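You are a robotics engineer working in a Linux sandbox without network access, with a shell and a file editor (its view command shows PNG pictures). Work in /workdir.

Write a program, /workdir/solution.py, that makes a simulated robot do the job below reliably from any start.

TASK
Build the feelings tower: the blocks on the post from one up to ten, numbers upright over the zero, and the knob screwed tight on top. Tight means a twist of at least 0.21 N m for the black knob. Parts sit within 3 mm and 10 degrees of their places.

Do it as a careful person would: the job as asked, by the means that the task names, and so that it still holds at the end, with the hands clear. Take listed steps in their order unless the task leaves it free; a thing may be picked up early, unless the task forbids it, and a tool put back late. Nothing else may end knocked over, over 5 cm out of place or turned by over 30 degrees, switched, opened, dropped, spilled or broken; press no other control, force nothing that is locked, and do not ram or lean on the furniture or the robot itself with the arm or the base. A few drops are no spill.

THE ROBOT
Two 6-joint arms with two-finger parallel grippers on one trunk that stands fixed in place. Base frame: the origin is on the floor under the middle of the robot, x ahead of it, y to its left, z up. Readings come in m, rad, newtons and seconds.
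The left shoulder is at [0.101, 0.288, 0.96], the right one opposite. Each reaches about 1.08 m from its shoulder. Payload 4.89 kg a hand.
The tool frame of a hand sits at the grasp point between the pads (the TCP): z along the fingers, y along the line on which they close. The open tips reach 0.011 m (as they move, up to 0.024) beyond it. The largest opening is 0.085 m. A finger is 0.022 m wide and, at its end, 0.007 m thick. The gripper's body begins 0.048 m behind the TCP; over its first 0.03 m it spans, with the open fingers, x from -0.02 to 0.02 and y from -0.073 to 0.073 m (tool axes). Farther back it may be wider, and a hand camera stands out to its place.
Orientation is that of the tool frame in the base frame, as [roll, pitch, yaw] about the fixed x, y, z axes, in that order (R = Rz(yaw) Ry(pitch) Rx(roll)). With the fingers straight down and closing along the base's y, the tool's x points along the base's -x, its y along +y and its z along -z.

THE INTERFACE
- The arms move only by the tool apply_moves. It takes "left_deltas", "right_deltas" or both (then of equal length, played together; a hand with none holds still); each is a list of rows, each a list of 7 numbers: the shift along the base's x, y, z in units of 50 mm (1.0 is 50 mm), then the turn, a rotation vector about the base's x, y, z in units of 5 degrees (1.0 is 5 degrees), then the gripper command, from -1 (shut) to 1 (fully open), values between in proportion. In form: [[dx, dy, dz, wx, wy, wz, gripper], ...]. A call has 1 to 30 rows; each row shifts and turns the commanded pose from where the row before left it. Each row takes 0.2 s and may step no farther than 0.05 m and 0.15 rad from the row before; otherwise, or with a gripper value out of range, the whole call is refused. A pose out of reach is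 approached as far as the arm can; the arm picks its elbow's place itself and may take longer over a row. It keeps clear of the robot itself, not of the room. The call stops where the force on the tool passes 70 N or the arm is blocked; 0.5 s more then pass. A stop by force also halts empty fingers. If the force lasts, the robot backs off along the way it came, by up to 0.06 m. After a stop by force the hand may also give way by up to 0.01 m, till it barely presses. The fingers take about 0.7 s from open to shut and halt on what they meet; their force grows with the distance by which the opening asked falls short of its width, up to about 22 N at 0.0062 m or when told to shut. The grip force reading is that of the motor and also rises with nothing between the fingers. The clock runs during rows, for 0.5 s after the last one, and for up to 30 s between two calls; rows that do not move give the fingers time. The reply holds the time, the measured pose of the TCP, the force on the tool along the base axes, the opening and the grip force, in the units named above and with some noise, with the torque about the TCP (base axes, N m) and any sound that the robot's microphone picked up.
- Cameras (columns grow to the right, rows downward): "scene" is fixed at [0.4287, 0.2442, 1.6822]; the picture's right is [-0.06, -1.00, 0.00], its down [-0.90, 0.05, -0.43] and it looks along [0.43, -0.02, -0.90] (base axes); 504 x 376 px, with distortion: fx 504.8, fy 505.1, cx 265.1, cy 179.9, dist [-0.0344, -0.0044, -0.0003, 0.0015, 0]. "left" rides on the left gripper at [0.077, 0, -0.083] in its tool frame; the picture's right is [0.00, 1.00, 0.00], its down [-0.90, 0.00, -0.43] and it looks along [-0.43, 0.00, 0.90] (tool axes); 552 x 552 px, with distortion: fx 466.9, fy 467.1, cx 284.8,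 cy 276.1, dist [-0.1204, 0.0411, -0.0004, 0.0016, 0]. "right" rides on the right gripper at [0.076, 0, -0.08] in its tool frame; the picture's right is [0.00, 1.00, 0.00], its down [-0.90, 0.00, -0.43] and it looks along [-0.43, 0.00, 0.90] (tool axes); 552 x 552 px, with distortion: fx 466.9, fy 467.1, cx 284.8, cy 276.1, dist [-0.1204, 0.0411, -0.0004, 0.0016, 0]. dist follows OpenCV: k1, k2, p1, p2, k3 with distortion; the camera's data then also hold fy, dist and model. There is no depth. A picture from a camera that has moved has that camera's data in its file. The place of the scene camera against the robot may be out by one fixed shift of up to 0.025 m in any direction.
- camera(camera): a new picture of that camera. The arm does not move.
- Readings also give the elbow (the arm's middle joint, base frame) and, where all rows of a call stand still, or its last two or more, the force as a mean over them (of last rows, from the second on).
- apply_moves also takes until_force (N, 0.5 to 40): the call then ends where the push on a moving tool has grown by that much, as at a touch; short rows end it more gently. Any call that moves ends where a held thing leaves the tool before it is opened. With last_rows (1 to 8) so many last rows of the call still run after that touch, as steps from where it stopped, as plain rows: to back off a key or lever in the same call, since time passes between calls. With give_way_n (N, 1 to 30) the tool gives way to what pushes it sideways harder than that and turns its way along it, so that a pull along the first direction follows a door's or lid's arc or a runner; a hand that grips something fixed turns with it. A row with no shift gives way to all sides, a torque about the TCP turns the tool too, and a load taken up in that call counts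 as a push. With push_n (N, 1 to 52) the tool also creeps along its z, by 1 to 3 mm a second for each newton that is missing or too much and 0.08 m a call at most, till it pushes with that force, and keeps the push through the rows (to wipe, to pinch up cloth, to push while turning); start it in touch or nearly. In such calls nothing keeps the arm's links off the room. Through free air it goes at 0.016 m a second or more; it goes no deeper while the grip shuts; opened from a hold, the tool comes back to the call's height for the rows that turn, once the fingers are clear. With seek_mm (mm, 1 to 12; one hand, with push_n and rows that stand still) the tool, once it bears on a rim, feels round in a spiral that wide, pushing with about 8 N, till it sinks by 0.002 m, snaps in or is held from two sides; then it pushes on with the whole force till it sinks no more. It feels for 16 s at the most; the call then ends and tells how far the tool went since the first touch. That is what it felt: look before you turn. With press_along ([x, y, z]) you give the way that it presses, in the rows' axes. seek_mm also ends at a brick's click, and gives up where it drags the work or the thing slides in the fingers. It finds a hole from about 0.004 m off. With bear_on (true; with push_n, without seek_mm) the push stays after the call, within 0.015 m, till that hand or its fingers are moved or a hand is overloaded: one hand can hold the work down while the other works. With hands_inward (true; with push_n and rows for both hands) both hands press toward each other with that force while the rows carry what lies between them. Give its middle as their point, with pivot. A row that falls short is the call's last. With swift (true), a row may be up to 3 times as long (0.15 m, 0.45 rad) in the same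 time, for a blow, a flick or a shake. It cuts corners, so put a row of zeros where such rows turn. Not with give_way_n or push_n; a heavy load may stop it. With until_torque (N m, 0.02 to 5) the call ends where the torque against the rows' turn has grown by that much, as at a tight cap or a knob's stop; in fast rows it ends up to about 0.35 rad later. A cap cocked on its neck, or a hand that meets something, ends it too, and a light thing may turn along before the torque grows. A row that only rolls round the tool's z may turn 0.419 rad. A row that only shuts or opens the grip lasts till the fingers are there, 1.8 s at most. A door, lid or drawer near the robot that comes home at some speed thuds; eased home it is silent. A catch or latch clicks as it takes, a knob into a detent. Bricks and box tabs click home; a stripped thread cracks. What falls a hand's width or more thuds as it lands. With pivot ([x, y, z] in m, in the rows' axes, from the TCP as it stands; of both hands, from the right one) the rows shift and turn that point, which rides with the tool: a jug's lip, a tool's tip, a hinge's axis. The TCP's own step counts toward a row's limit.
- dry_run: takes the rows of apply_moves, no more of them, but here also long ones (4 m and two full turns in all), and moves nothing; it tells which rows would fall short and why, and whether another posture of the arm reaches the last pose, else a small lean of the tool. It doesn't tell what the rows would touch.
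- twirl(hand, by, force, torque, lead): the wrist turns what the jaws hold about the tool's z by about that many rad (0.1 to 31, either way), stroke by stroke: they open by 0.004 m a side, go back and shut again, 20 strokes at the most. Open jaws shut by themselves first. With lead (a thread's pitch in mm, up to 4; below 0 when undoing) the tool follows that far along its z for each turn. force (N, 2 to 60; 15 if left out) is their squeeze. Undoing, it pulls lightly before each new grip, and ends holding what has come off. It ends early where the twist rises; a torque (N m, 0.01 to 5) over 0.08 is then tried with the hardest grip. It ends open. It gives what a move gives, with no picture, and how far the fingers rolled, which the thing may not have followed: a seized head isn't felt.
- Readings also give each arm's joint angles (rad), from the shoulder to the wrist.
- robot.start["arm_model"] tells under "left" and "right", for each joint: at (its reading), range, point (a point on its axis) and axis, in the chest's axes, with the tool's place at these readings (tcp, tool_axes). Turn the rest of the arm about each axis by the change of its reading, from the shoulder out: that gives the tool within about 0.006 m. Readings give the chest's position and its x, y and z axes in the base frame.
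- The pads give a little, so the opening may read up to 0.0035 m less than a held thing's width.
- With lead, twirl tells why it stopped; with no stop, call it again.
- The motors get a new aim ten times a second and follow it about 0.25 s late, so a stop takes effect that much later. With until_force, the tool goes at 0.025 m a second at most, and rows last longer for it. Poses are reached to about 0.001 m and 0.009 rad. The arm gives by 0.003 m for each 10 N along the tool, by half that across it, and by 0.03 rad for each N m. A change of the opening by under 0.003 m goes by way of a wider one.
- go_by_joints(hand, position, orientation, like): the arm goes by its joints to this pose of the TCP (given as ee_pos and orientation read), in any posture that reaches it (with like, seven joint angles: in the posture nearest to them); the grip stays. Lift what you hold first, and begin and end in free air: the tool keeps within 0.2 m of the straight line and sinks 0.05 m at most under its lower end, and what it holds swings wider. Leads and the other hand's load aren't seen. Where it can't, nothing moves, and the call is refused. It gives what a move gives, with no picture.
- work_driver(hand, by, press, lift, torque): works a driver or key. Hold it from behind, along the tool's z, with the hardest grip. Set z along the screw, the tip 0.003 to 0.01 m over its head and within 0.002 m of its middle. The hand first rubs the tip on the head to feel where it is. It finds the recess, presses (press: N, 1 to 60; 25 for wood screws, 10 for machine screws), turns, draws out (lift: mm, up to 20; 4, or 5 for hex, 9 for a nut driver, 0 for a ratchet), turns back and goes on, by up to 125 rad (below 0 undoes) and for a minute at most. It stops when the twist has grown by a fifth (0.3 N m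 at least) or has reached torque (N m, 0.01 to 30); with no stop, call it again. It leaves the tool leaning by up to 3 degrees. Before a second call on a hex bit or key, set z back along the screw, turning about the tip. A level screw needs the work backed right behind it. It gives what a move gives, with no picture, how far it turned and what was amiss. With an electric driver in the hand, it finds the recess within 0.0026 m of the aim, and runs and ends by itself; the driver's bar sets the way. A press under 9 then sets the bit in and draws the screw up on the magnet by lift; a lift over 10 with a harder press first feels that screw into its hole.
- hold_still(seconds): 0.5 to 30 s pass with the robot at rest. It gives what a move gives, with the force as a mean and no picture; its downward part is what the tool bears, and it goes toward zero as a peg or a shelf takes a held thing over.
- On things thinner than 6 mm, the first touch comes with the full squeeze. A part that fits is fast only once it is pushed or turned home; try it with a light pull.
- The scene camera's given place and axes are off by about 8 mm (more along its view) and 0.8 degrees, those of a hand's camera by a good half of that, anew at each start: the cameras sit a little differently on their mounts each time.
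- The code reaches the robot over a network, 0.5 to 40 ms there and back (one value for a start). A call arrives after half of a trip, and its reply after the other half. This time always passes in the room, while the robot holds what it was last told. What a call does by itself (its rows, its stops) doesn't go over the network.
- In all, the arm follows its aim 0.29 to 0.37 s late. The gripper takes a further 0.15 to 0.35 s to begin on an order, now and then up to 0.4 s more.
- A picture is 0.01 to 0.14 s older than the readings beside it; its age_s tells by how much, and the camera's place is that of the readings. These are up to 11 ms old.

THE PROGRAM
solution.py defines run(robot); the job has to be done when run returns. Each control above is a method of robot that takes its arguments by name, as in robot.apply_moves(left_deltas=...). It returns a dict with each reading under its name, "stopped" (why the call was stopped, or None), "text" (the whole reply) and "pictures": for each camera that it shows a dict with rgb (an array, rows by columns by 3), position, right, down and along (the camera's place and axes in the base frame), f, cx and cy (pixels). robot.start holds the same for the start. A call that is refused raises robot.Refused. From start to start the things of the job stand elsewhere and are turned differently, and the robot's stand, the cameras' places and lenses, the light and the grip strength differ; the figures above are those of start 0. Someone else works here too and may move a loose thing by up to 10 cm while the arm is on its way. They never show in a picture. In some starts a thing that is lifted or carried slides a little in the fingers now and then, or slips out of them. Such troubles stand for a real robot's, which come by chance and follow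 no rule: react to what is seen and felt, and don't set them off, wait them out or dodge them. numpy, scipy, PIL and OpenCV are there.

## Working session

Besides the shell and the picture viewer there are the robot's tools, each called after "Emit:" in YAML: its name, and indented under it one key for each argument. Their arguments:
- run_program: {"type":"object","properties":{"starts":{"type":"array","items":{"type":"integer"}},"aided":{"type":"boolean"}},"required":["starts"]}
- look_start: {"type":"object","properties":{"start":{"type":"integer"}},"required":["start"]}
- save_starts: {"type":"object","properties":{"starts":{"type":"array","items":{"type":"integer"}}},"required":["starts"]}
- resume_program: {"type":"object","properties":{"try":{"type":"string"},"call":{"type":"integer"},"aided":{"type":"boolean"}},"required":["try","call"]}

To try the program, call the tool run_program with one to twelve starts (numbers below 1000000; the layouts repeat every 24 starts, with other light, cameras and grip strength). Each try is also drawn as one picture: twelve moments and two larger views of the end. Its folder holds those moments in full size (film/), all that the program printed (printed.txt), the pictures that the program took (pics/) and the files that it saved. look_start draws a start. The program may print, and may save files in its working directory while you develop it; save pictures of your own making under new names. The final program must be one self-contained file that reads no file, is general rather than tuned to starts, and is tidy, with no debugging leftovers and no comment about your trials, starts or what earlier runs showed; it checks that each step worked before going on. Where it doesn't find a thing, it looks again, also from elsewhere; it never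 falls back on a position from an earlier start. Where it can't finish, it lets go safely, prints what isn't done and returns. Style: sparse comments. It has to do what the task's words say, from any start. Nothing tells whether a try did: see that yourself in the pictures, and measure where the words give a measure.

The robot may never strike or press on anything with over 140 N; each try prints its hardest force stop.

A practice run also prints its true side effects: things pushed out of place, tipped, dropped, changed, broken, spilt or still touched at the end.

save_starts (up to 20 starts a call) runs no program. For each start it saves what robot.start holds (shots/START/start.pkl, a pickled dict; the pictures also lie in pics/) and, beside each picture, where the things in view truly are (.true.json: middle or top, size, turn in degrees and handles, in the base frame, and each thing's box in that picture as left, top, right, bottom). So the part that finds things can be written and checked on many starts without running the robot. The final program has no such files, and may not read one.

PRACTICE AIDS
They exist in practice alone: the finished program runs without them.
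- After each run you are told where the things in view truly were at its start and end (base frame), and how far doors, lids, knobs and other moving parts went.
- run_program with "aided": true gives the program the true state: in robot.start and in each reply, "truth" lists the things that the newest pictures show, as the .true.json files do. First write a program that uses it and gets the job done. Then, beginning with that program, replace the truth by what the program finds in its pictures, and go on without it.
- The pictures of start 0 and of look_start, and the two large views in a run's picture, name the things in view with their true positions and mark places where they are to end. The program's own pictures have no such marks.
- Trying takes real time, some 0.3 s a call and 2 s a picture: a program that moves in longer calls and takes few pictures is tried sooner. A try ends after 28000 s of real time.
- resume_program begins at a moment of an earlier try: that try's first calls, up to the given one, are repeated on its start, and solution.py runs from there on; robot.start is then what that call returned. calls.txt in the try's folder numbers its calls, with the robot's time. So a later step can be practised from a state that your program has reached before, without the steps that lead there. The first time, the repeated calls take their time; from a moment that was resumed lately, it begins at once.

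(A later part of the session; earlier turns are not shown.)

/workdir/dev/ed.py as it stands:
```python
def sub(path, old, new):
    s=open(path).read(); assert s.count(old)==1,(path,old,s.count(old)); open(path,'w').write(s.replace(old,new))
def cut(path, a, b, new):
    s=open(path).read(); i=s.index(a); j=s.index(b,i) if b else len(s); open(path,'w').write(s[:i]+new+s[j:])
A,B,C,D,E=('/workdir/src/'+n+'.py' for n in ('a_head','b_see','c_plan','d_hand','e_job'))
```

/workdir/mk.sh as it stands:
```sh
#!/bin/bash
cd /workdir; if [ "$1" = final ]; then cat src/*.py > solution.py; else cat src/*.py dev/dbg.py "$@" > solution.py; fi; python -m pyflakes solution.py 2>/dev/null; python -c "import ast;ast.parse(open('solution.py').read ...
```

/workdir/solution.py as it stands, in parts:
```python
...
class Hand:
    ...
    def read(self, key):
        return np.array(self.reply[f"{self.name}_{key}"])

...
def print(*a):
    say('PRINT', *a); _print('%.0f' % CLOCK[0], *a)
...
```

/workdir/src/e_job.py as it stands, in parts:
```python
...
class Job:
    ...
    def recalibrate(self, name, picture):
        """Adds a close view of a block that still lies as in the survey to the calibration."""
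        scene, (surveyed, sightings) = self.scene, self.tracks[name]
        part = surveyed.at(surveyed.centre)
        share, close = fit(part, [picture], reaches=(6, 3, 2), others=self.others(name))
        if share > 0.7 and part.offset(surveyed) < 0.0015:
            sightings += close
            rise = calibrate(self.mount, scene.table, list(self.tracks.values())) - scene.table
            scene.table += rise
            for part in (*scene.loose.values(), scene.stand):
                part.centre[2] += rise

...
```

View /workdir/runs/026_start100/film.png

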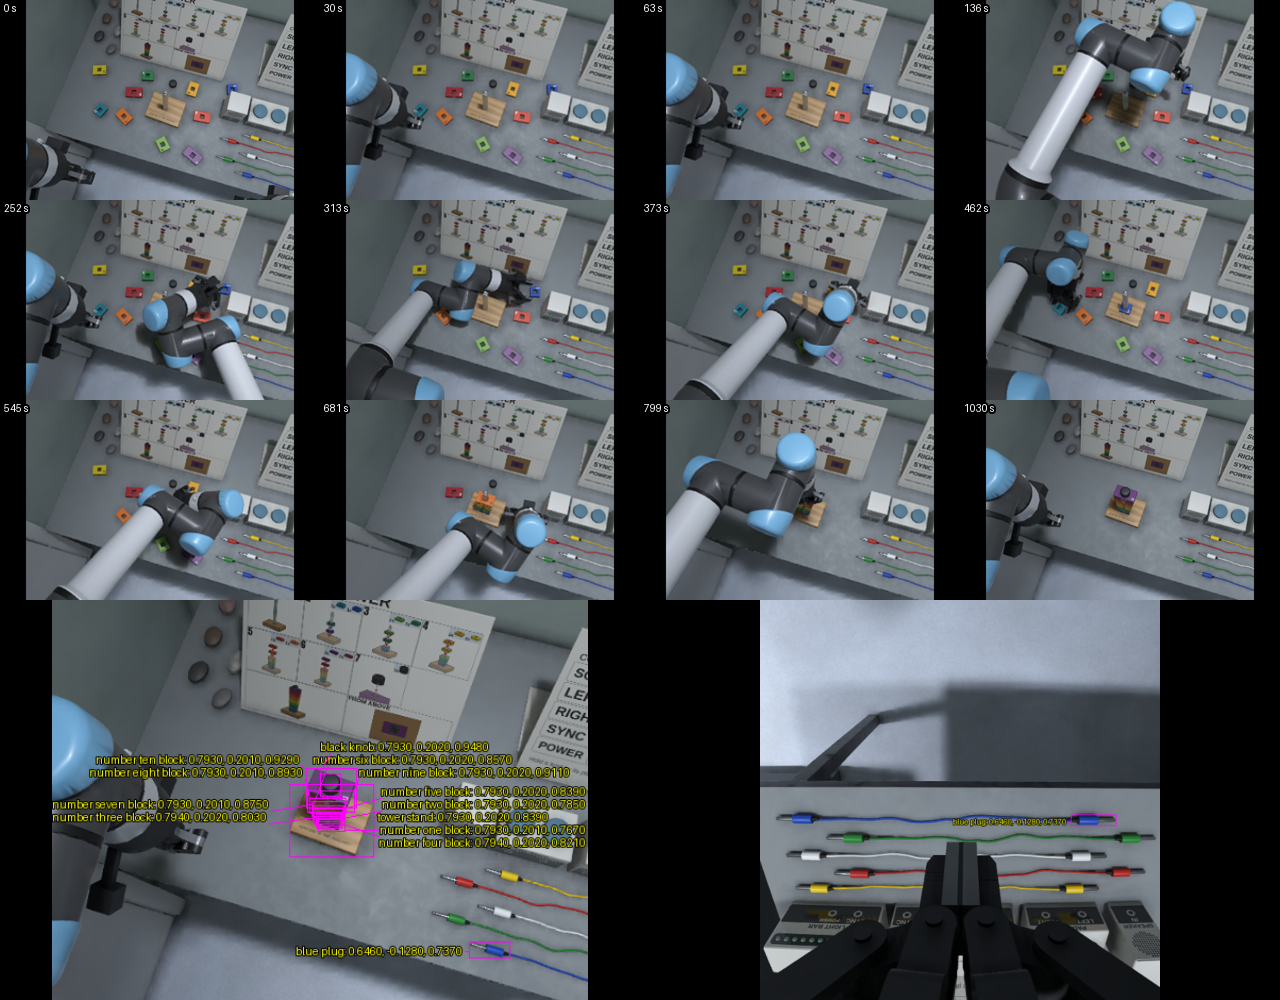

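```bash
cd /workdir; awk 'length>120 {print FILENAME": "FNR": "length}' src/*.py; python -m pyflakes --version; sed -n 75,400p src/b_see.py
```

```text
def map_cell(points, eye, height):
    """Where points seen from eye fall on the map at that height."""
    reach = (height - eye[2]) / np.minimum(points[..., 2:] - eye[2], -1e-3)
    return (eye[:2] + (points[..., :2] - eye[:2]) * reach - MAP_ORIGIN) / MAP_CELL


def white_gain(images):
    """Channel gains that make the table grey and of a set brightness."""
    pixels = np.concatenate([image[:image.shape[0] * 3 // 5:3, ::3].reshape(-1, 3) for image in images])
    logs = np.log(pixels[(pixels.min(1) > 25) & (pixels.max(1) < 240)].astype(float))
    cast = logs - logs.mean(1, keepdims=True)
    middle = np.median(cast, 0)
    for spread in (0.15, 0.08):
        near = np.abs(cast - middle).max(1) < spread
        middle = np.median(cast[near], 0)
    return 100 / np.exp(middle + np.median(logs[near].mean(1)))


def ramp(value, low, high):
    return np.clip((value - low) / (high - low), 0, 1)


def colour_of(name, rgb, glare=0.0):
    """How well each pixel fits the colour of a block or of the stand's wood, from 0 to 1.

    Glare is what the colour still counts where it is washed out."""
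    hsv = cv2.cvtColor(rgb.reshape(1, -1, 3), cv2.COLOR_RGB2HSV).reshape(rgb.shape)
    hue, saturation, value = np.moveaxis(hsv, -1, 0)
    if name == "stand":
        wanted, span = 31, 13
        strong = ramp(saturation, 0.14, 0.3) * (1 - ramp(saturation, 0.6, 0.72))
    else:
        wanted, span = BLOCK_HUES[name - 1], BLOCK_HUE_SPANS[name - 1]
        least = 0.53 if name in (6, 7) else 0.36 if name in (5, 8, 9) else 0.25
        strong = ramp(saturation, least - 0.07, least + 0.07)
    off = np.abs((hue - wanted + 180) % 360 - 180)
    fitting = strong * (1 - ramp(off, 0.8 * span, 1.3 * span)) * ramp(saturation * value, 3, 8)
    if not glare:
        return fitting
    washed_out = ramp(saturation, 0.12, 0.24) * (1 - ramp(off, 22, 33)) * ramp(saturation * value, 1.5, 4)
    return (1 - glare) * fitting + glare * washed_out


def greyness(rgb):
    """How free of colour each pixel is, from 0 to 1."""
    return 1 - ramp(np.ptp(rgb, axis=-1) / (4 + 0.2 * rgb.max(-1)), 0.8, 1.2)


def outline(part, picture, spacing):
    """Points on the part's silhouette (in its own axes) and the outward normals in the picture."""
    bevel = BEVELS.get(part.name, BEVELS["block"])
    core = part.shape * (1 - bevel / part.half)
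    local = (part.to_base(core) - picture.eye) @ picture.axes
    if local[:, 2].min() < 0.02:
        return np.zeros((0, 3)), np.zeros((0, 2))
    flat = (local[:, :2] / local[:, 2:] * picture.focal).astype(np.float32)
    ring = cv2.convexHull(flat, returnPoints=False)[:, 0]
    eye = (picture.eye - part.centre) @ part.axes
    points, alongs = [np.zeros((0, 3))], [np.zeros((0, 3))]
    for a, b in zip(ring, np.roll(ring, -1)):
        edge, ray = core[b] - core[a], (core[a] + core[b]) / 2 - eye
        out = np.cross(edge, ray)
        out /= np.linalg.norm(out)
        cut = 0.0
        if part.name != "knob":
            # A face that shows only as a sliver blurs into the edge behind it.
            facing = (np.abs(edge) < 1e-9) & (eye * np.sign(core[a]) > part.half - bevel)
            shown = np.abs(2 * part.half * out)[(np.abs(edge) < 1e-9) & ~facing].sum()
            if shown * picture.focal[0] / np.linalg.norm(ray) < 4.5:
                continue
            cut = (0.005 if part.name == "stand" else 0.0015) / np.linalg.norm(edge)
        count = int(np.clip(np.linalg.norm(flat[b] - flat[a]) * (1 - 2 * cut) / spacing + 0.7, 0, 40))
        shares = cut + (1 - 2 * cut) * (np.arange(count) + 0.5) / max(count, 1)
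        points.append(core[a] + shares[:, None] * edge + bevel * out)
        alongs.append(np.tile(edge * 0.01, (count, 1)))
    points, along = np.concatenate(points), np.concatenate(alongs)
    along = picture.project(part.to_base(points + along)) - picture.project(part.to_base(points))
    along /= np.linalg.norm(along, axis=1, keepdims=True) + 1e-12
    return points, along[:, ::-1] * [1, -1]


class Sighting:
    """The edges of a part that a picture shows within reach pixels of where they are expected."""

    def __init__(self, part, picture, reach, others=()):
        self.picture = picture
        points, normals = outline(part, picture, 3.0)
        shown = picture.shows(part.to_base(points), [box for box in others if box is not part])
        self.in_view = shown.mean() if len(points) >= 12 else 0.0
        self.expected = int(shown.sum())
        self.points, self.normals = points[shown], normals[shown]
        self.pixels = picture.project(part.to_base(self.points))
        self.contrast = np.zeros(0)
        if self.expected:
            self._measure(part, reach)

    def _measure(self, part, reach):
        steps = np.arange(-reach - 4, reach + 4.1, 0.5)
        line = self.pixels[:, None] + steps[:, None] * self.normals[:, None]
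        side = self.normals[:, None, ::-1] * [1, -1]
        rgb = sum(self.picture.sample(line + k * side) for k in (-1, 0, 1)) / 3
        knob = part.name == "knob"
        signal = -np.log(rgb.mean(-1) + 4) if knob else colour_of(part.name, rgb, self.picture.glare)
        drop = ndimage.correlate1d(signal, np.r_[np.ones(5), 0, -np.ones(5)] / 5, axis=1)[:, 8:-8]
        liked = np.minimum(drop, 0.9) + 0.05 * drop - 0.15 * np.abs(steps[8:-8]) / reach
        best = liked.argmax(1)
        rows = np.arange(len(best))
        contrast = drop[rows, best]
        window = rgb[rows[:, None], best[:, None] + np.arange(2, 15)]
        if not knob:
            window = window - 0.7 * window.mean(-1, keepdims=True)
        inner, outer = window[:, :3].mean(1, keepdims=True), window[:, -3:].mean(1, keepdims=True)
        share = ((window - outer) * (inner - outer)).sum(-1) / (((inner - outer) ** 2).sum(-1) + 1e-6)
        shift = 0.5 * (share[:, 2:-2].sum(1) - 4.5)
        good = (np.abs(shift) < 2) & ((contrast > 0.12) & (greyness(inner[:, 0]) > 0.5) if knob else contrast > 0.4)
        self.pixels = (self.pixels + (steps[8 + best] + shift)[:, None] * self.normals)[good]
        self.points, self.normals, self.contrast = self.points[good], self.normals[good], contrast[good]

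    def misses(self, part):
        return ((self.picture.project(part.to_base(self.points)) - self.pixels) * self.normals).sum(1)

    def tolerance(self, part):
        return 1.0 + 0.0004 * self.picture.focal[0] / np.linalg.norm(part.centre - self.picture.eye)

    def hits(self, part):
        return int((np.abs(self.misses(part)) < self.tolerance(part)).sum())

    def equations(self, part, softness):
        """Weighted misses and their slopes for a shift and turn of the part and of the camera."""
        picture, points = self.picture, part.to_base(self.points)
        here = picture.project(points)
        slope = np.stack([((picture.project(points + 1e-5 * axis) - here) * self.normals).sum(1) / 1e-5
                          for axis in np.eye(3)], 1)
        misses = ((here - self.pixels) * self.normals).sum(1)
        weight = (1 + (misses / softness) ** 2) ** -0.5 * min(1.0, (40 / max(len(points), 1)) ** 0.5)
        own = np.hstack([slope, np.cross(points - part.centre, slope)])
        camera = -np.hstack([slope @ picture.axes, np.cross(points - picture.eye, slope) @ picture.axes])
        return weight * misses, weight[:, None] * own, weight[:, None] * camera


ON_TABLE = np.eye(6)[:, [0, 1, 5]]
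FREE = np.eye(6)


def nudge(part, step):
    part.centre = part.centre + step[:3]
    part.axes = turn(step[3:]) @ part.axes


def fit(part, pictures, freedom=ON_TABLE, reaches=(8, 4, 2), others=()):
    """Moves the part onto its edges; gives the share of the expected edge points that fit."""
    damping = freedom.T @ np.diag([1e4] * 3 + [20.0] * 3) @ freedom
    for reach in reaches:
        sightings = [Sighting(part, picture, reach, others) for picture in pictures]
        sightings = [s for s in sightings if s.in_view > 0.2]
        if sum(len(s.points) for s in sightings) < 10:
            return 0.0, sightings
        for softness in (reach / 2, reach / 4, 0.6):
            misses, slopes, _ = map(np.concatenate, zip(*[s.equations(part, softness) for s in sightings]))
            slopes = slopes @ freedom
            nudge(part, freedom @ np.linalg.solve(slopes.T @ slopes + damping, -slopes.T @ misses))
    return sum(s.hits(part) for s in sightings) / sum(s.expected for s in sightings), sightings


def calibrate(mount, table, tracks):
    """Adjusts a camera's mount, the table's height and the parts to all (part, sightings)."""
    size = 7 + 3 * len(tracks)
    prior = np.array([1e4] * 3 + [2e3] * 3 + [1e3] + [1e2, 1e2, 1.0] * len(tracks))
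    for softness in (8, 4, 2, 1, 0.6, 0.6):
        normal, pull = np.diag(prior), np.zeros(size)
        pull[:6] = -prior[:6] * mount
        for i, (part, sightings) in enumerate(tracks):
            index = np.r_[:7, 7 + 3 * i:10 + 3 * i]
            for sighting in sightings:
                misses, own, camera = sighting.equations(part, softness)
                slopes = np.hstack([camera, own[:, [2, 0, 1, 5]]])
                normal[np.ix_(index, index)] += slopes.T @ slopes
                pull[index] -= slopes.T @ misses
        step = np.linalg.solve(normal, pull)
        mount += step[:6]
        table += step[6]
        for i, (part, _) in enumerate(tracks):
            nudge(part, ON_TABLE @ step[7 + 3 * i:10 + 3 * i] + step[6] * FREE[2])
    return table


def likeness(name, picture, height):
    """A map of how much each cell looks like the part."""
    rgb, valid = picture.table_map(height)
    if name != "knob":
        return colour_of(name, rgb) * valid
    grey = cv2.GaussianBlur(np.log(rgb.max(-1) + 4), (0, 0), 1)
    around = cv2.morphologyEx(grey, cv2.MORPH_CLOSE, cv2.getStructuringElement(cv2.MORPH_ELLIPSE, (33, 33)))
    return ramp(around - grey, 0.15, 0.5) * greyness(cv2.GaussianBlur(rgb, (0, 0), 1.5)) * valid


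def guesses(name, picture, table, any_side=False):
    """Poses on the table at which the part's silhouette covers a patch of its colour."""
    model = Part(name)
    height = table + model.rise()
    like, valid = likeness(name, picture, height), picture.table_map(height)[1]
    cell = 3 if name == "stand" else 1
    votes = ((2 * like - 0.8) * valid).astype(np.float32)[::cell, ::cell]
    across = 2 * model.half[1] / MAP_CELL / cell
    pad = int(4 * np.linalg.norm(model.half) / MAP_CELL / cell)
    padded = np.pad(votes, pad)
    density = cv2.blur(like.astype(np.float32)[::cell, ::cell], (int(across), int(across)))
    found = []
    for _ in range(6 if name == "knob" else 3):
        peak = np.array(np.unravel_index(density.argmax(), density.shape))
        if density.max() < 0.3:
            break
        cv2.circle(density, peak[::-1].tolist(), int(1.3 * across), 0, -1)
        patch = padded[peak[0]:peak[0] + 2 * pad, peak[1]:peak[1] + 2 * pad]
        for side in model.resting_axes()[:3 if any_side else 1]:
            best = None
            for yaw in np.arange(0, 180, 180 if name == "knob" and side[2, 2] > 0.9 else 7.5) * DEG:
                part = model.at(map_point(peak * cell, 0), yawed(yaw) @ side)
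                part.centre[2] = table + part.rise()
                ring = map_cell(part.to_base(part.shape), picture.eye, height) / cell
                low = np.floor(ring.min(0))
                stamp = np.zeros(np.minimum(np.ceil(ring.max(0) - low) + 1, 2 * pad).astype(int), np.float32)
                cv2.fillConvexPoly(stamp, cv2.convexHull(((ring - low)[:, ::-1] * 16).astype(np.int32)), 1, shift=4)
                cover = cv2.matchTemplate(patch, stamp, cv2.TM_CCORR)
                if best is None or cover.max() > best[0]:
                    place = np.array(np.unravel_index(cover.argmax(), cover.shape)) + peak - pad
                    part.centre[:2] += (place - low) * cell * MAP_CELL
                    best = cover.max(), cover.max() / max(stamp.sum(), 1), part
            if best[1] > 0.3:
                found.append(best[2])
    return found


def tumbled(part, pictures, table):
    """Poses in every turn at the point near the part where the pictures agree on its colour."""
    heights = table + np.arange(0.01, 0.06, 0.008)
    cells = map_point(np.moveaxis(np.indices(MAP_SHAPE), 0, -1), part.centre[2])
    near = np.linalg.norm(cells - part.centre, axis=-1) < 0.08
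    density = np.array([near * sum(cv2.GaussianBlur(likeness(part.name, picture, height), (0, 0), 8)
                                   for picture in pictures) for height in heights])
    level, *cell = np.unravel_index(density.argmax(), density.shape)
    turns = Rotation.random(80 if part.is_block else 25, RANDOM).as_matrix()
    return [part.at(map_point(cell, heights[level]), axes) for axes in turns]


def track_of(name, pictures, table):
    """The part and its sightings in the pictures of a camera that is not yet calibrated, or None."""
    found = []
    for picture in pictures:
        for part in guesses(name, picture, table):
            share, sightings = fit(part, [picture])
            if share > 0.6 and sightings[0].in_view > 0.6:
                found.append((share, part, picture))
    if not found:
        return None
    groups = [[b for b in found if np.linalg.norm(a[1].centre - b[1].centre) < 0.025] for a in found]
    group = max(groups, key=lambda members: sum(member[0] ** 3 for member in members))
    best = max(group, key=lambda member: member[0])[1]
    fits = [fit(best.at(part.centre), [picture]) for _, part, picture in group]
    return best, [sighting for share, sightings in fits if share > 0.6 for sighting in sightings]


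def ink(part, picture, middle, along, across, others=()):
    """Amount of print on a patch of a face (own axes; along x across points out), None if unseen."""
    normal = part.axes @ np.cross(along, across)
    view = picture.eye - part.to_base(middle)
    facing = normal @ view / np.linalg.norm(normal) / np.linalg.norm(view)
    detail = facing * picture.focal[0] / np.linalg.norm(view) * 0.001
    u, v = (np.linspace(-1, 1, int(2 * np.linalg.norm(axis) / 0.0005) + 1) for axis in (along, across))
    points = part.to_base(middle + u[:, None, None] * along + v[None, :, None] * across)
    others = [box for box in others if box is not part]
    if detail < 0.55 or picture.shows(points[::3, ::3].copy(), others).mean() < 0.85:
        return None
    grey = np.log(picture.sample(picture.project(points)).mean(-1) + 4)
    kernel = np.ones((9, 9), np.uint8)
    dark = part.name in (4, 5, 6, 7, "stand")
    strokes = cv2.morphologyEx(grey, cv2.MORPH_BLACKHAT if dark else cv2.MORPH_TOPHAT, kernel)
    return float(np.sort(strokes.ravel())[-strokes.size // 4:].mean()), detail


def prints_of(part):
    """The patches that carry print: (middle, along, across) in the part's own axes."""
    (x, y, z), (ex, ey, ez) = part.half, np.eye(3)
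    if part.name == "stand":
        return [(np.array([0, -0.035, z]), 0.045 * ex, 0.006 * ey)]
    return [(np.array([x - 0.0068, 0.0085 - y, z]), 0.005 * ex, 0.0065 * ey),
            (np.array([0, -y, 0]), 0.006 * ex, 0.007 * ez)]


def read_print(part, pictures, others=()):
    """Turns the part, among the poses that look alike, so that its print is where it is seen.

    Gives the lead of the best pose over the next one."""
    flips = [np.eye(3), np.diag([-1.0, -1, 1])]
    if part.is_block:
        flips += [flip @ np.diag([1.0, -1, -1]) for flip in flips]
    if part.name == 1:
        flips += [flip @ yawed(np.pi / 2) for flip in flips]
    scores = []
    for flip in flips:
        trial, score = part.at(part.centre, part.axes @ flip), 0.0
        for patch in prints_of(part):
            seen = [ink(trial, picture, *patch, [b for b in others if b is not part]) for picture in pictures]
            seen = np.array([s for s in seen if s])
            if len(seen):
                score += np.average(np.clip(seen[:, 0] / 0.16 - 1, -1, 1), weights=seen[:, 1] ** 2)
        scores.append(score)
    scores[0] += 0.05
    order = np.argsort(-np.array(scores))
    part.axes = part.axes @ flips[order[0]]
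    return scores[order[0]] - scores[order[1]]


def log_slopes(picture, height, axis, gap):
    """Step of each colour's logarithm across gap cells of a map, zero where it is not valid."""
    rgb, valid = picture.table_map(height)
    logs = cv2.GaussianBlur(np.log(rgb + 4), (0, 0), 0.7)
    valid = ndimage.minimum_filter(valid, 2 * gap + 3, mode="constant")
    return (np.roll(logs, -gap, axis) - np.roll(logs, gap, axis)) * valid[..., None]


def find_wall(pictures, table):
    """The y of the table's left edge, where the wall stands."""
    score = np.zeros(MAP_SHAPE[1])
    rows = slice(*((np.array([0.62, 1.0]) - MAP_ORIGIN[0]) / MAP_CELL).astype(int))
    for picture in pictures:
python3.13: No module named pyflakes
```

```bash
cd /workdir; ./mk.sh final; python - <<'EOF'
import ast,re,builtins,symtable
src=open('solution.py').read();t=ast.parse(src)
names=[]
for n in ast.walk(t):
    if isinstance(n,(ast.FunctionDef,ast.ClassDef)): names.append(n.name)
for n in t.body:
    if isinstance(n,ast.Assign):
        names+=[x.id for tg in n.targets for x in ast.walk(tg) if isinstance(x,ast.Name)]
    if isinstance(n,(ast.Import,ast.ImportFrom)): names+=[(a.asname or a.name) for a in n.names]
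print('once only:',[k for k in set(names) if len(re.findall(r'\b'+k+r'\b',src))<2])
attrs={n.attr for n in ast.walk(t) if isinstance(n,ast.Attribute) and isinstance(n.ctx,ast.Store)}
loads={n.attr for n in ast.walk(t) if isinstance(n,ast.Attribute) and isinstance(n.ctx,ast.Load)}
print('attrs never read:',attrs-loads)
for f in ast.walk(t):
    if isinstance(f,ast.FunctionDef):
        st={x.id for x in ast.walk(f) if isinstance(x,ast.Name) and isinstance(x.ctx,ast.Store)}|{a.arg for a in f.args.args}
        ld={x.id for x in ast.walk(f) if isinstance(x,ast.Name) and isinstance(x.ctx,ast.Load)}
        if st-ld-{'_','self'}: print(f.name,st-ld-{'_','self'})
top=symtable.symtable(src,'s','exec');g={s.get_name() for s in top.get_symbols() if s.is_assigned() or s.is_imported() or s.is_namespace()}
def walk(tb):
    for s in tb.get_symbols():
        if s.is_global() and s.get_name() not in g and not hasattr(builtins,s.get_name()): print('undefined',tb.get_name(),s.get_name())
    for c in tb.get_children(): walk(c)
walk(top)
EOF
grep -n '#' solution.py; grep -n -E 'open\(|pickle|truth|import ' solution.py; wc -l solution.py
```

```text
once only: ['run', '__str__']
attrs never read: {'contrast'}
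recalibrate {'sightings'}
143:# ---------------------------------------------------------------- seeing
280:            # A face that shows only as a sliver blurs into the edge behind it.
582:# ---------------------------------------------------------------- planning
583:# A pose is (x, y, z, azimuth, tilt, lean): the fingers tilt from straight down toward the
584:# azimuth, and without lean they close along a level line.
791:            # The sound desk: speaker, decks and speaker in a row, their card behind, the plugs in front.
1090:# ---------------------------------------------------------------- moving
1187:# ---------------------------------------------------------------- the job
1243:    # ------------------------------------------------------------ looking
1448:            # One picture hardly tells how far off the round knob is, but it can only have slid downward.
1474:    # ------------------------------------------------------------ handling
1673:                # A fallen knob that sinks nowhere has its hole on top.
2:import contextlib
3:import copy
4:import heapq
5:import itertools
7:import cv2
8:import numpy as np
9:from scipy import ndimage
10:from scipy.spatial.distance import cdist
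11:from scipy.spatial.transform import Rotation
1828 solution.py
```

```bash
cd /workdir; python - <<'EOF'
exec(open('dev/ed.py').read())
sub(B,"        self.contrast = np.zeros(0)\n","")
sub(B,"        self.points, self.normals, self.contrast = self.points[good], self.normals[good], contrast[good]\n","        self.points, self.normals = self.points[good], self.normals[good]\n")
sub(E,"            sightings += close\n","            sightings.extend(close)\n")
EOF
./mk.sh
```

```text
(no output)
```

Emit:
run_program:
  starts: [64,65,67,69,71,87,90]

```text
start 64: the program ran to its end; ended at 645 s after 287 calls; force stops 0; side effects: none; picture: runs/027_start64/film.png
truly, at the start (base frame, m): tower stand middle [0.81, 0.302, 0.839], turned -90.0 degrees; number one block middle [0.917, 0.46, 0.739], turned -80.0 degrees; number two block middle [0.709, 0.45, 0.739], turned -172.0 degrees; number three block middle [0.788, 0.429, 0.739], turned 63.0 degrees; number four block middle [0.931, 0.385, 0.739], turned 131.0 degrees; number five block middle [0.761, 0.153, 0.739], turned -76.0 degrees; number six block middle [0.858, 0.156, 0.739], turned 78.0 degrees; number seven block middle [0.636, 0.44, 0.739], turned -15.0 degrees; number eight block middle [0.705, 0.298, 0.739], turned 158.0 degrees; number nine block middle [0.684, 0.576, 0.739], turned 172.0 degrees; number ten block middle [0.661, 0.134, 0.739], turned -96.0 degrees; black knob middle [0.833, 0.559, 0.741], turned 17.0 degrees; blue plug middle [0.646, -0.028, 0.737], turned 0.0 degrees; green plug middle [0.68, 0.048, 0.737], turned 0.0 degrees; door lever middle [0.439, 0.766, 1.021], turned to -0.0 degrees (shut 0.0, open 40.0); white plug middle [0.714, -0.028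, 0.737], turned 0.0 degrees
truly, at the end (base frame, m): tower stand middle [0.81, 0.302, 0.839], turned -91.0 degrees; number one block middle [0.811, 0.302, 0.767], turned -91.0 degrees; number two block middle [0.811, 0.302, 0.785], turned -90.0 degrees; number three block middle [0.81, 0.302, 0.803], turned -91.0 degrees; number four block middle [0.811, 0.302, 0.821], turned -91.0 degrees; number five block middle [0.81, 0.302, 0.839], turned -91.0 degrees; number six block middle [0.811, 0.302, 0.857], turned -91.0 degrees; number seven block middle [0.811, 0.302, 0.875], turned -91.0 degrees; number eight block middle [0.811, 0.302, 0.893], turned -91.0 degrees; number nine block middle [0.811, 0.302, 0.911], turned -91.0 degrees; number ten block middle [0.81, 0.302, 0.929], turned -89.0 degrees; black knob middle [0.81, 0.302, 0.948], turned 175.0 degrees
truly, parts that move: door lever turns from 0 (shut) to 40 (open) degrees: -0 at the start, -0 to -0 on the way, -0 at the end; door turns from 0 (shut) to 100 (open) degrees: 0 at the start, 0 to 0 on the way, 0 at the end
645 The tower is built and the knob is tight.
calls 288 cpu 17 odd 1

start 65: the program ran to its end; ended at 744 s after 325 calls; force stops 0; side effects: none; picture: runs/027_start65/film.png
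truly, at the start (base frame, m): tower stand middle [0.796, 0.204, 0.839], turned -90.0 degrees; number one block middle [0.621, 0.183, 0.739], turned 99.0 degrees; number two block middle [0.938, 0.243, 0.739], turned 5.0 degrees; number three block middle [0.725, 0.392, 0.739], turned 61.0 degrees; number four block middle [0.684, 0.167, 0.739], turned -81.0 degrees; number five block middle [0.689, 0.279, 0.739], turned 65.0 degrees; number six block middle [0.927, 0.108, 0.739], turned 43.0 degrees; number seven block middle [0.834, 0.093, 0.739], turned -177.0 degrees; number eight block middle [0.756, 0.06, 0.739], turned -103.0 degrees; number nine block middle [0.814, 0.368, 0.739], turned -59.0 degrees; number ten block middle [0.68, 0.077, 0.739], turned -74.0 degrees; black knob middle [0.905, 0.354, 0.741], turned 25.0 degrees; green plug middle [0.68, -0.052, 0.737], turned 0.0 degrees; blue plug middle [0.646, -0.128, 0.737], turned 0.0 degrees; white plug middle [0.714, -0.128, 0.737], turned 0.0 degrees; red plug middle [0.748, -0.052, 0.737], turned 0.0 degrees
truly, at the end (base frame, m): tower stand middle [0.796, 0.204, 0.839], turned -90.0 degrees; number one block middle [0.796, 0.204, 0.767], turned -90.0 degrees; number two block middle [0.796, 0.205, 0.785], turned -91.0 degrees; number three block middle [0.796, 0.205, 0.803], turned -90.0 degrees; number four block middle [0.796, 0.204, 0.821], turned -90.0 degrees; number five block middle [0.796, 0.205, 0.839], turned -90.0 degrees; number six block middle [0.796, 0.204, 0.857], turned -90.0 degrees; number seven block middle [0.796, 0.204, 0.875], turned -90.0 degrees; number eight block middle [0.796, 0.204, 0.893], turned -90.0 degrees; number nine block middle [0.796, 0.204, 0.911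], turned -90.0 degrees; number ten block middle [0.796, 0.204, 0.929], turned -90.0 degrees; black knob middle [0.796, 0.204, 0.948], turned -2.0 degrees; blue plug middle [0.646, -0.128, 0.737], turned 0.0 degrees
319 Trying again: block 6 slipped from the fingers
744 The tower is built and the knob is tight.
calls 326 cpu 18 odd 2

start 67: the program ran to its end; ended at 803 s after 368 calls; force stops 0; side effects: none; picture: runs/027_start67/film.png
truly, at the start (base frame, m): tower stand middle [0.871, 0.22, 0.839], turned -3.0 degrees; number one block middle [0.813, 0.037, 0.739], turned 110.0 degrees; number two block middle [0.659, 0.276, 0.739], turned 110.0 degrees; number three block middle [0.795, 0.324, 0.739], turned -145.0 degrees; number four block middle [0.679, 0.107, 0.739], turned -27.0 degrees; number five block middle [0.656, 0.446, 0.739], turned 146.0 degrees; number six block middle [0.952, 0.08, 0.739], turned 164.0 degrees; number seven block middle [0.752, 0.21, 0.739], turned 103.0 degrees; number eight block middle [0.8, 0.109, 0.739], turned 180.0 degrees; number nine block middle [0.878, 0.501, 0.739], turned -127.0 degrees; number ten block middle [0.64, 0.025, 0.739], turned -177.0 degrees; black knob middle [0.738, 0.433, 0.741], turned -131.0 degrees; blue plug middle [0.646, -0.128, 0.737], turned 0.0 degrees; green plug middle [0.68, -0.052, 0.737], turned 0.0 degrees; white plug middle [0.714, -0.128, 0.737], turned 0.0 degrees; red plug middle [0.748, -0.052, 0.737], turned 0.0 degrees
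truly, at the end (base frame, m): tower stand middle [0.869, 0.219, 0.839], turned -3.0 degrees; number one block middle [0.869, 0.219, 0.767], turned -3.0 degrees; number two block middle [0.869, 0.22, 0.785], turned -3.0 degrees; number three block middle [0.87, 0.219, 0.803], turned -3.0 degrees; number four block middle [0.869, 0.219, 0.821], turned -3.0 degrees; number five block middle [0.869, 0.22, 0.839], turned -3.0 degrees; number six block middle [0.869, 0.219, 0.857], turned -3.0 degrees; number seven block middle [0.87, 0.219, 0.875], turned -3.0 degrees; number eight block middle [0.869, 0.22, 0.893], turned -3.0 degrees; number nine block middle [0.87, 0.219, 0.911], turned -3.0 degrees; number ten block middle [0.869, 0.22, 0.929], turned -7.0 degrees; black knob middle [0.869, 0.219, 0.948], turned -129.0 degrees; blue plug middle [0.646, -0.128, 0.737], turned 0.0 degrees
truly, parts that move: door turns from 0 (shut) to 100 (open) degrees: 0 at the start, 0 to 0 on the way, 0 at the end
133 Trying again: the fingers did not close on block 3
366 Trying again: block 8 lies otherwise than thought
413 Trying again: block 8 lies otherwise than thought
803 The tower is built and the knob is tight.
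calls 369 cpu 22 odd 1

start 69: the program ran to its end; ended at 704 s after 321 calls; force stops 0; side effects: none; picture: runs/027_start69/film.png
truly, at the start (base frame, m): tower stand middle [0.897, 0.192, 0.839], turned -172.0 degrees; number one block middle [0.67, 0.192, 0.739], turned -73.0 degrees; number two block middle [0.832, 0.339, 0.739], turned 113.0 degrees; number three block middle [0.648, 0.353, 0.739], turned 129.0 degrees; number four block middle [0.73, 0.323, 0.739], turned 151.0 degrees; number five block middle [0.794, 0.079, 0.739], turned 121.0 degrees; number six block middle [0.754, 0.197, 0.739], turned 34.0 degrees; number seven block middle [0.76, 0.506, 0.739], turned 25.0 degrees; number eight block middle [0.943, 0.053, 0.739], turned -39.0 degrees; number nine block middle [0.848, 0.473, 0.739], turned -64.0 degrees; number ten block middle [0.66, 0.034, 0.739], turned -4.0 degrees; black knob middle [0.914, 0.335, 0.741], turned -74.0 degrees; door lever middle [0.439, 0.666, 1.021], turned to -0.0 degrees (shut 0.0, open 40.0); blue plug middle [0.646, -0.128, 0.737], turned 0.0 degrees; green plug middle [0.68, -0.052, 0.737], turned 0.0 degrees; white plug middle [0.714, -0.128, 0.737], turned 0.0 degrees
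truly, at the end (base frame, m): tower stand middle [0.898, 0.192, 0.839], turned -172.0 degrees; number one block middle [0.898, 0.193, 0.767], turned -172.0 degrees; number two block middle [0.898, 0.192, 0.785], turned -172.0 degrees; number three block middle [0.898, 0.192, 0.803], turned -172.0 degrees; number four block middle [0.898, 0.192, 0.821], turned -172.0 degrees; number five block middle [0.898, 0.192, 0.839], turned -171.0 degrees; number six block middle [0.897, 0.192, 0.857], turned -171.0 degrees; number seven block middle [0.898, 0.192, 0.875], turned -171.0 degrees; number eight block middle [0.897, 0.192, 0.893], turned -171.0 degrees; number nine block middle [0.897, 0.192, 0.911], turned -172.0 degrees; number ten block middle [0.897, 0.193, 0.929], turned -172.0 degrees; black knob middle [0.898, 0.192, 0.948], turned -97.0 degrees; blue plug middle [0.646, -0.128, 0.737], turned 0.0 degrees
truly, parts that move: door lever turns from 0 (shut) to 40 (open) degrees: -0 at the start, -0 to -0 on the way, -0 at the end; door turns from 0 (shut) to 100 (open) degrees: 0 at the start, 0 to 0 on the way, 0 at the end
704 The tower is built and the knob is tight.
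calls 322 cpu 19 odd 1

start 71: the program ran to its end; ended at 656 s after 317 calls; force stops 0; side effects: none; picture: runs/027_start71/film.png
truly, at the start (base frame, m): tower stand middle [0.797, 0.307, 0.839], turned -175.0 degrees; number one block middle [0.766, 0.192, 0.739], turned 51.0 degrees; number two block middle [0.777, 0.485, 0.739], turned -118.0 degrees; number three block middle [0.903, 0.481, 0.739], turned 172.0 degrees; number four block middle [0.684, 0.259, 0.739], turned -77.0 degrees; number five block middle [0.678, 0.445, 0.739], turned 148.0 degrees; number six block middle [0.618, 0.246, 0.739], turned -90.0 degrees; number seven block middle [0.683, 0.528, 0.739], turned 102.0 degrees; number eight block middle [0.888, 0.172, 0.739], turned -46.0 degrees; number nine block middle [0.679, 0.367, 0.739], turned 172.0 degrees; number ten block middle [0.641, 0.135, 0.739], turned -101.0 degrees; black knob middle [0.735, 0.621, 0.741], turned 81.0 degrees; door lever middle [0.439, 0.766, 1.021], turned to -0.0 degrees (shut 0.0, open 40.0); blue plug middle [0.646, -0.028, 0.737], turned 0.0 degrees; green plug middle [0.68, 0.048, 0.737], turned 0.0 degrees; white plug middle [0.714, -0.028, 0.737], turned 0.0 degrees
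truly, at the end (base frame, m): tower stand middle [0.797, 0.306, 0.839], turned -176.0 degrees; number one block middle [0.797, 0.306, 0.767], turned -175.0 degrees; number two block middle [0.797, 0.307, 0.785], turned -175.0 degrees; number three block middle [0.797, 0.307, 0.803], turned -176.0 degrees; number four block middle [0.798, 0.306, 0.821], turned -176.0 degrees; number five block middle [0.797, 0.306, 0.839], turned -176.0 degrees; number six block middle [0.797, 0.306, 0.857], turned -176.0 degrees; number seven block middle [0.797, 0.306, 0.875], turned -176.0 degrees; number eight block middle [0.798, 0.306, 0.893], turned -176.0 degrees; number nine block middle [0.798, 0.306, 0.911], turned -176.0 degrees; number ten block middle [0.798, 0.306, 0.929], turned -176.0 degrees; black knob middle [0.797, 0.306, 0.948], turned -16.0 degrees
truly, parts that move: door lever turns from 0 (shut) to 40 (open) degrees: -0 at the start, -0 to -0 on the way, -0 at the end
264 Trying again: block 8 slipped from the fingers
314 Trying again: block 9 slipped from the fingers
656 The tower is built and the knob is tight.
calls 318 cpu 24 odd 2

start 87: the program ran to its end; ended at 736 s after 336 calls; force stops 0; side effects: none; picture: runs/027_start87/film.png
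truly, at the start (base frame, m): tower stand middle [0.875, 0.225, 0.839], turned 18.0 degrees; number one block middle [0.97, 0.002, 0.739], turned -138.0 degrees; number two block middle [0.742, 0.424, 0.739], turned -165.0 degrees; number three block middle [0.869, 0.455, 0.739], turned 30.0 degrees; number four block middle [0.711, 0.112, 0.739], turned 73.0 degrees; number five block middle [0.828, 0.352, 0.739], turned 48.0 degrees; number six block middle [0.926, 0.083, 0.739], turned -6.0 degrees; number seven block middle [0.698, 0.544, 0.739], turned -111.0 degrees; number eight block middle [0.823, 0.096, 0.739], turned 120.0 degrees; number nine block middle [0.732, 0.332, 0.739], turned -106.0 degrees; number ten block middle [0.674, 0.203, 0.739], turned 61.0 degrees; black knob middle [0.904, 0.369, 0.741], turned 48.0 degrees; blue plug middle [0.646, -0.128, 0.737], turned 0.0 degrees; green plug middle [0.68, -0.052, 0.737], turned 0.0 degrees; white plug middle [0.714, -0.128, 0.737], turned 0.0 degrees; red plug middle [0.748, -0.052, 0.737], turned 0.0 degrees
truly, at the end (base frame, m): tower stand middle [0.876, 0.224, 0.839], turned 17.0 degrees; number one block middle [0.876, 0.224, 0.767], turned 17.0 degrees; number two block middle [0.876, 0.224, 0.785], turned 17.0 degrees; number three block middle [0.877, 0.224, 0.803], turned 17.0 degrees; number four block middle [0.876, 0.224, 0.821], turned 17.0 degrees; number five block middle [0.876, 0.225, 0.839], turned 17.0 degrees; number six block middle [0.876, 0.225, 0.857], turned 17.0 degrees; number seven block middle [0.876, 0.224, 0.875], turned 17.0 degrees; number eight block middle [0.876, 0.225, 0.893], turned 16.0 degrees; number nine block middle [0.876, 0.225, 0.911], turned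 17.0 degrees; number ten block middle [0.876, 0.225, 0.929], turned 17.0 degrees; black knob middle [0.876, 0.224, 0.948], turned 19.0 degrees; blue plug middle [0.646, -0.128, 0.737], turned 0.0 degrees
736 The tower is built and the knob is tight.
calls 337 cpu 23 odd 1

start 90: the program ran to its end; ended at 757 s after 347 calls; force stops 0; side effects: none; picture: runs/027_start90/film.png
truly, at the start (base frame, m): tower stand middle [0.811, 0.224, 0.839], turned 156.0 degrees; number one block middle [0.929, 0.018, 0.739], turned 154.0 degrees; number two block middle [0.886, 0.468, 0.739], turned 119.0 degrees; number three block middle [0.916, 0.392, 0.739], turned -131.0 degrees; number four block middle [0.777, 0.052, 0.739], turned 80.0 degrees; number five block middle [0.713, 0.434, 0.739], turned 34.0 degrees; number six block middle [0.884, 0.098, 0.739], turned -35.0 degrees; number seven block middle [0.691, 0.053, 0.739], turned -178.0 degrees; number eight block middle [0.682, 0.238, 0.739], turned -71.0 degrees; number nine block middle [0.667, 0.343, 0.739], turned 164.0 degrees; number ten block middle [0.632, -0.032, 0.739], turned 90.0 degrees; black knob middle [0.649, 0.509, 0.741], turned -82.0 degrees; door lever middle [0.439, 0.666, 1.021], turned to -0.0 degrees (shut 0.0, open 40.0); blue plug middle [0.646, -0.128, 0.737], turned 0.0 degrees; green plug middle [0.68, -0.052, 0.737], turned 0.0 degrees; white plug middle [0.714, -0.128, 0.737], turned 0.0 degrees
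truly, at the end (base frame, m): tower stand middle [0.811, 0.224, 0.839], turned 156.0 degrees; number one block middle [0.811, 0.224, 0.767], turned 156.0 degrees; number two block middle [0.811, 0.224, 0.785], turned 156.0 degrees; number three block middle [0.811, 0.224, 0.803], turned 156.0 degrees; number four block middle [0.811, 0.224, 0.821], turned 156.0 degrees; number five block middle [0.812, 0.224, 0.839], turned 156.0 degrees; number six block middle [0.811, 0.223, 0.857], turned 156.0 degrees; number seven block middle [0.811, 0.223, 0.875], turned 156.0 degrees; number eight block middle [0.812, 0.224, 0.893], turned 156.0 degrees; number nine block middle [0.811, 0.223, 0.911], turned 156.0 degrees; number ten block middle [0.811, 0.224, 0.929], turned 157.0 degrees; black knob middle [0.811, 0.224, 0.948], turned -124.0 degrees; door lever middle [0.439, 0.666, 1.021], turned to -0.0 degrees (shut 0.0, open 40.0); blue plug middle [0.646, -0.128, 0.737], turned 0.0 degrees
truly, parts that move: door lever turns from 0 (shut) to 40 (open) degrees: -0 at the start, -0 to -0 on the way, -0 at the end
460 Trying again: the knob slipped from the fingers
757 The tower is built and the knob is tight.
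calls 348 cpu 23 odd 2
```

```bash
cd /workdir && cat mk.sh && ./mk.sh final && wc solution.py && python -c "import ast;ast.parse(open('solution.py').read())" && grep -n "open(\|pickle\|truth" solution.py
```

```text
#!/bin/bash
cd /workdir; if [ "$1" = final ]; then cat src/*.py > solution.py; else cat src/*.py dev/dbg.py "$@" > solution.py; fi; python -m pyflakes solution.py 2>/dev/null; python -c "import ast;ast.parse(open('solution.py').read())"
 1827 10434 89323 solution.py
```

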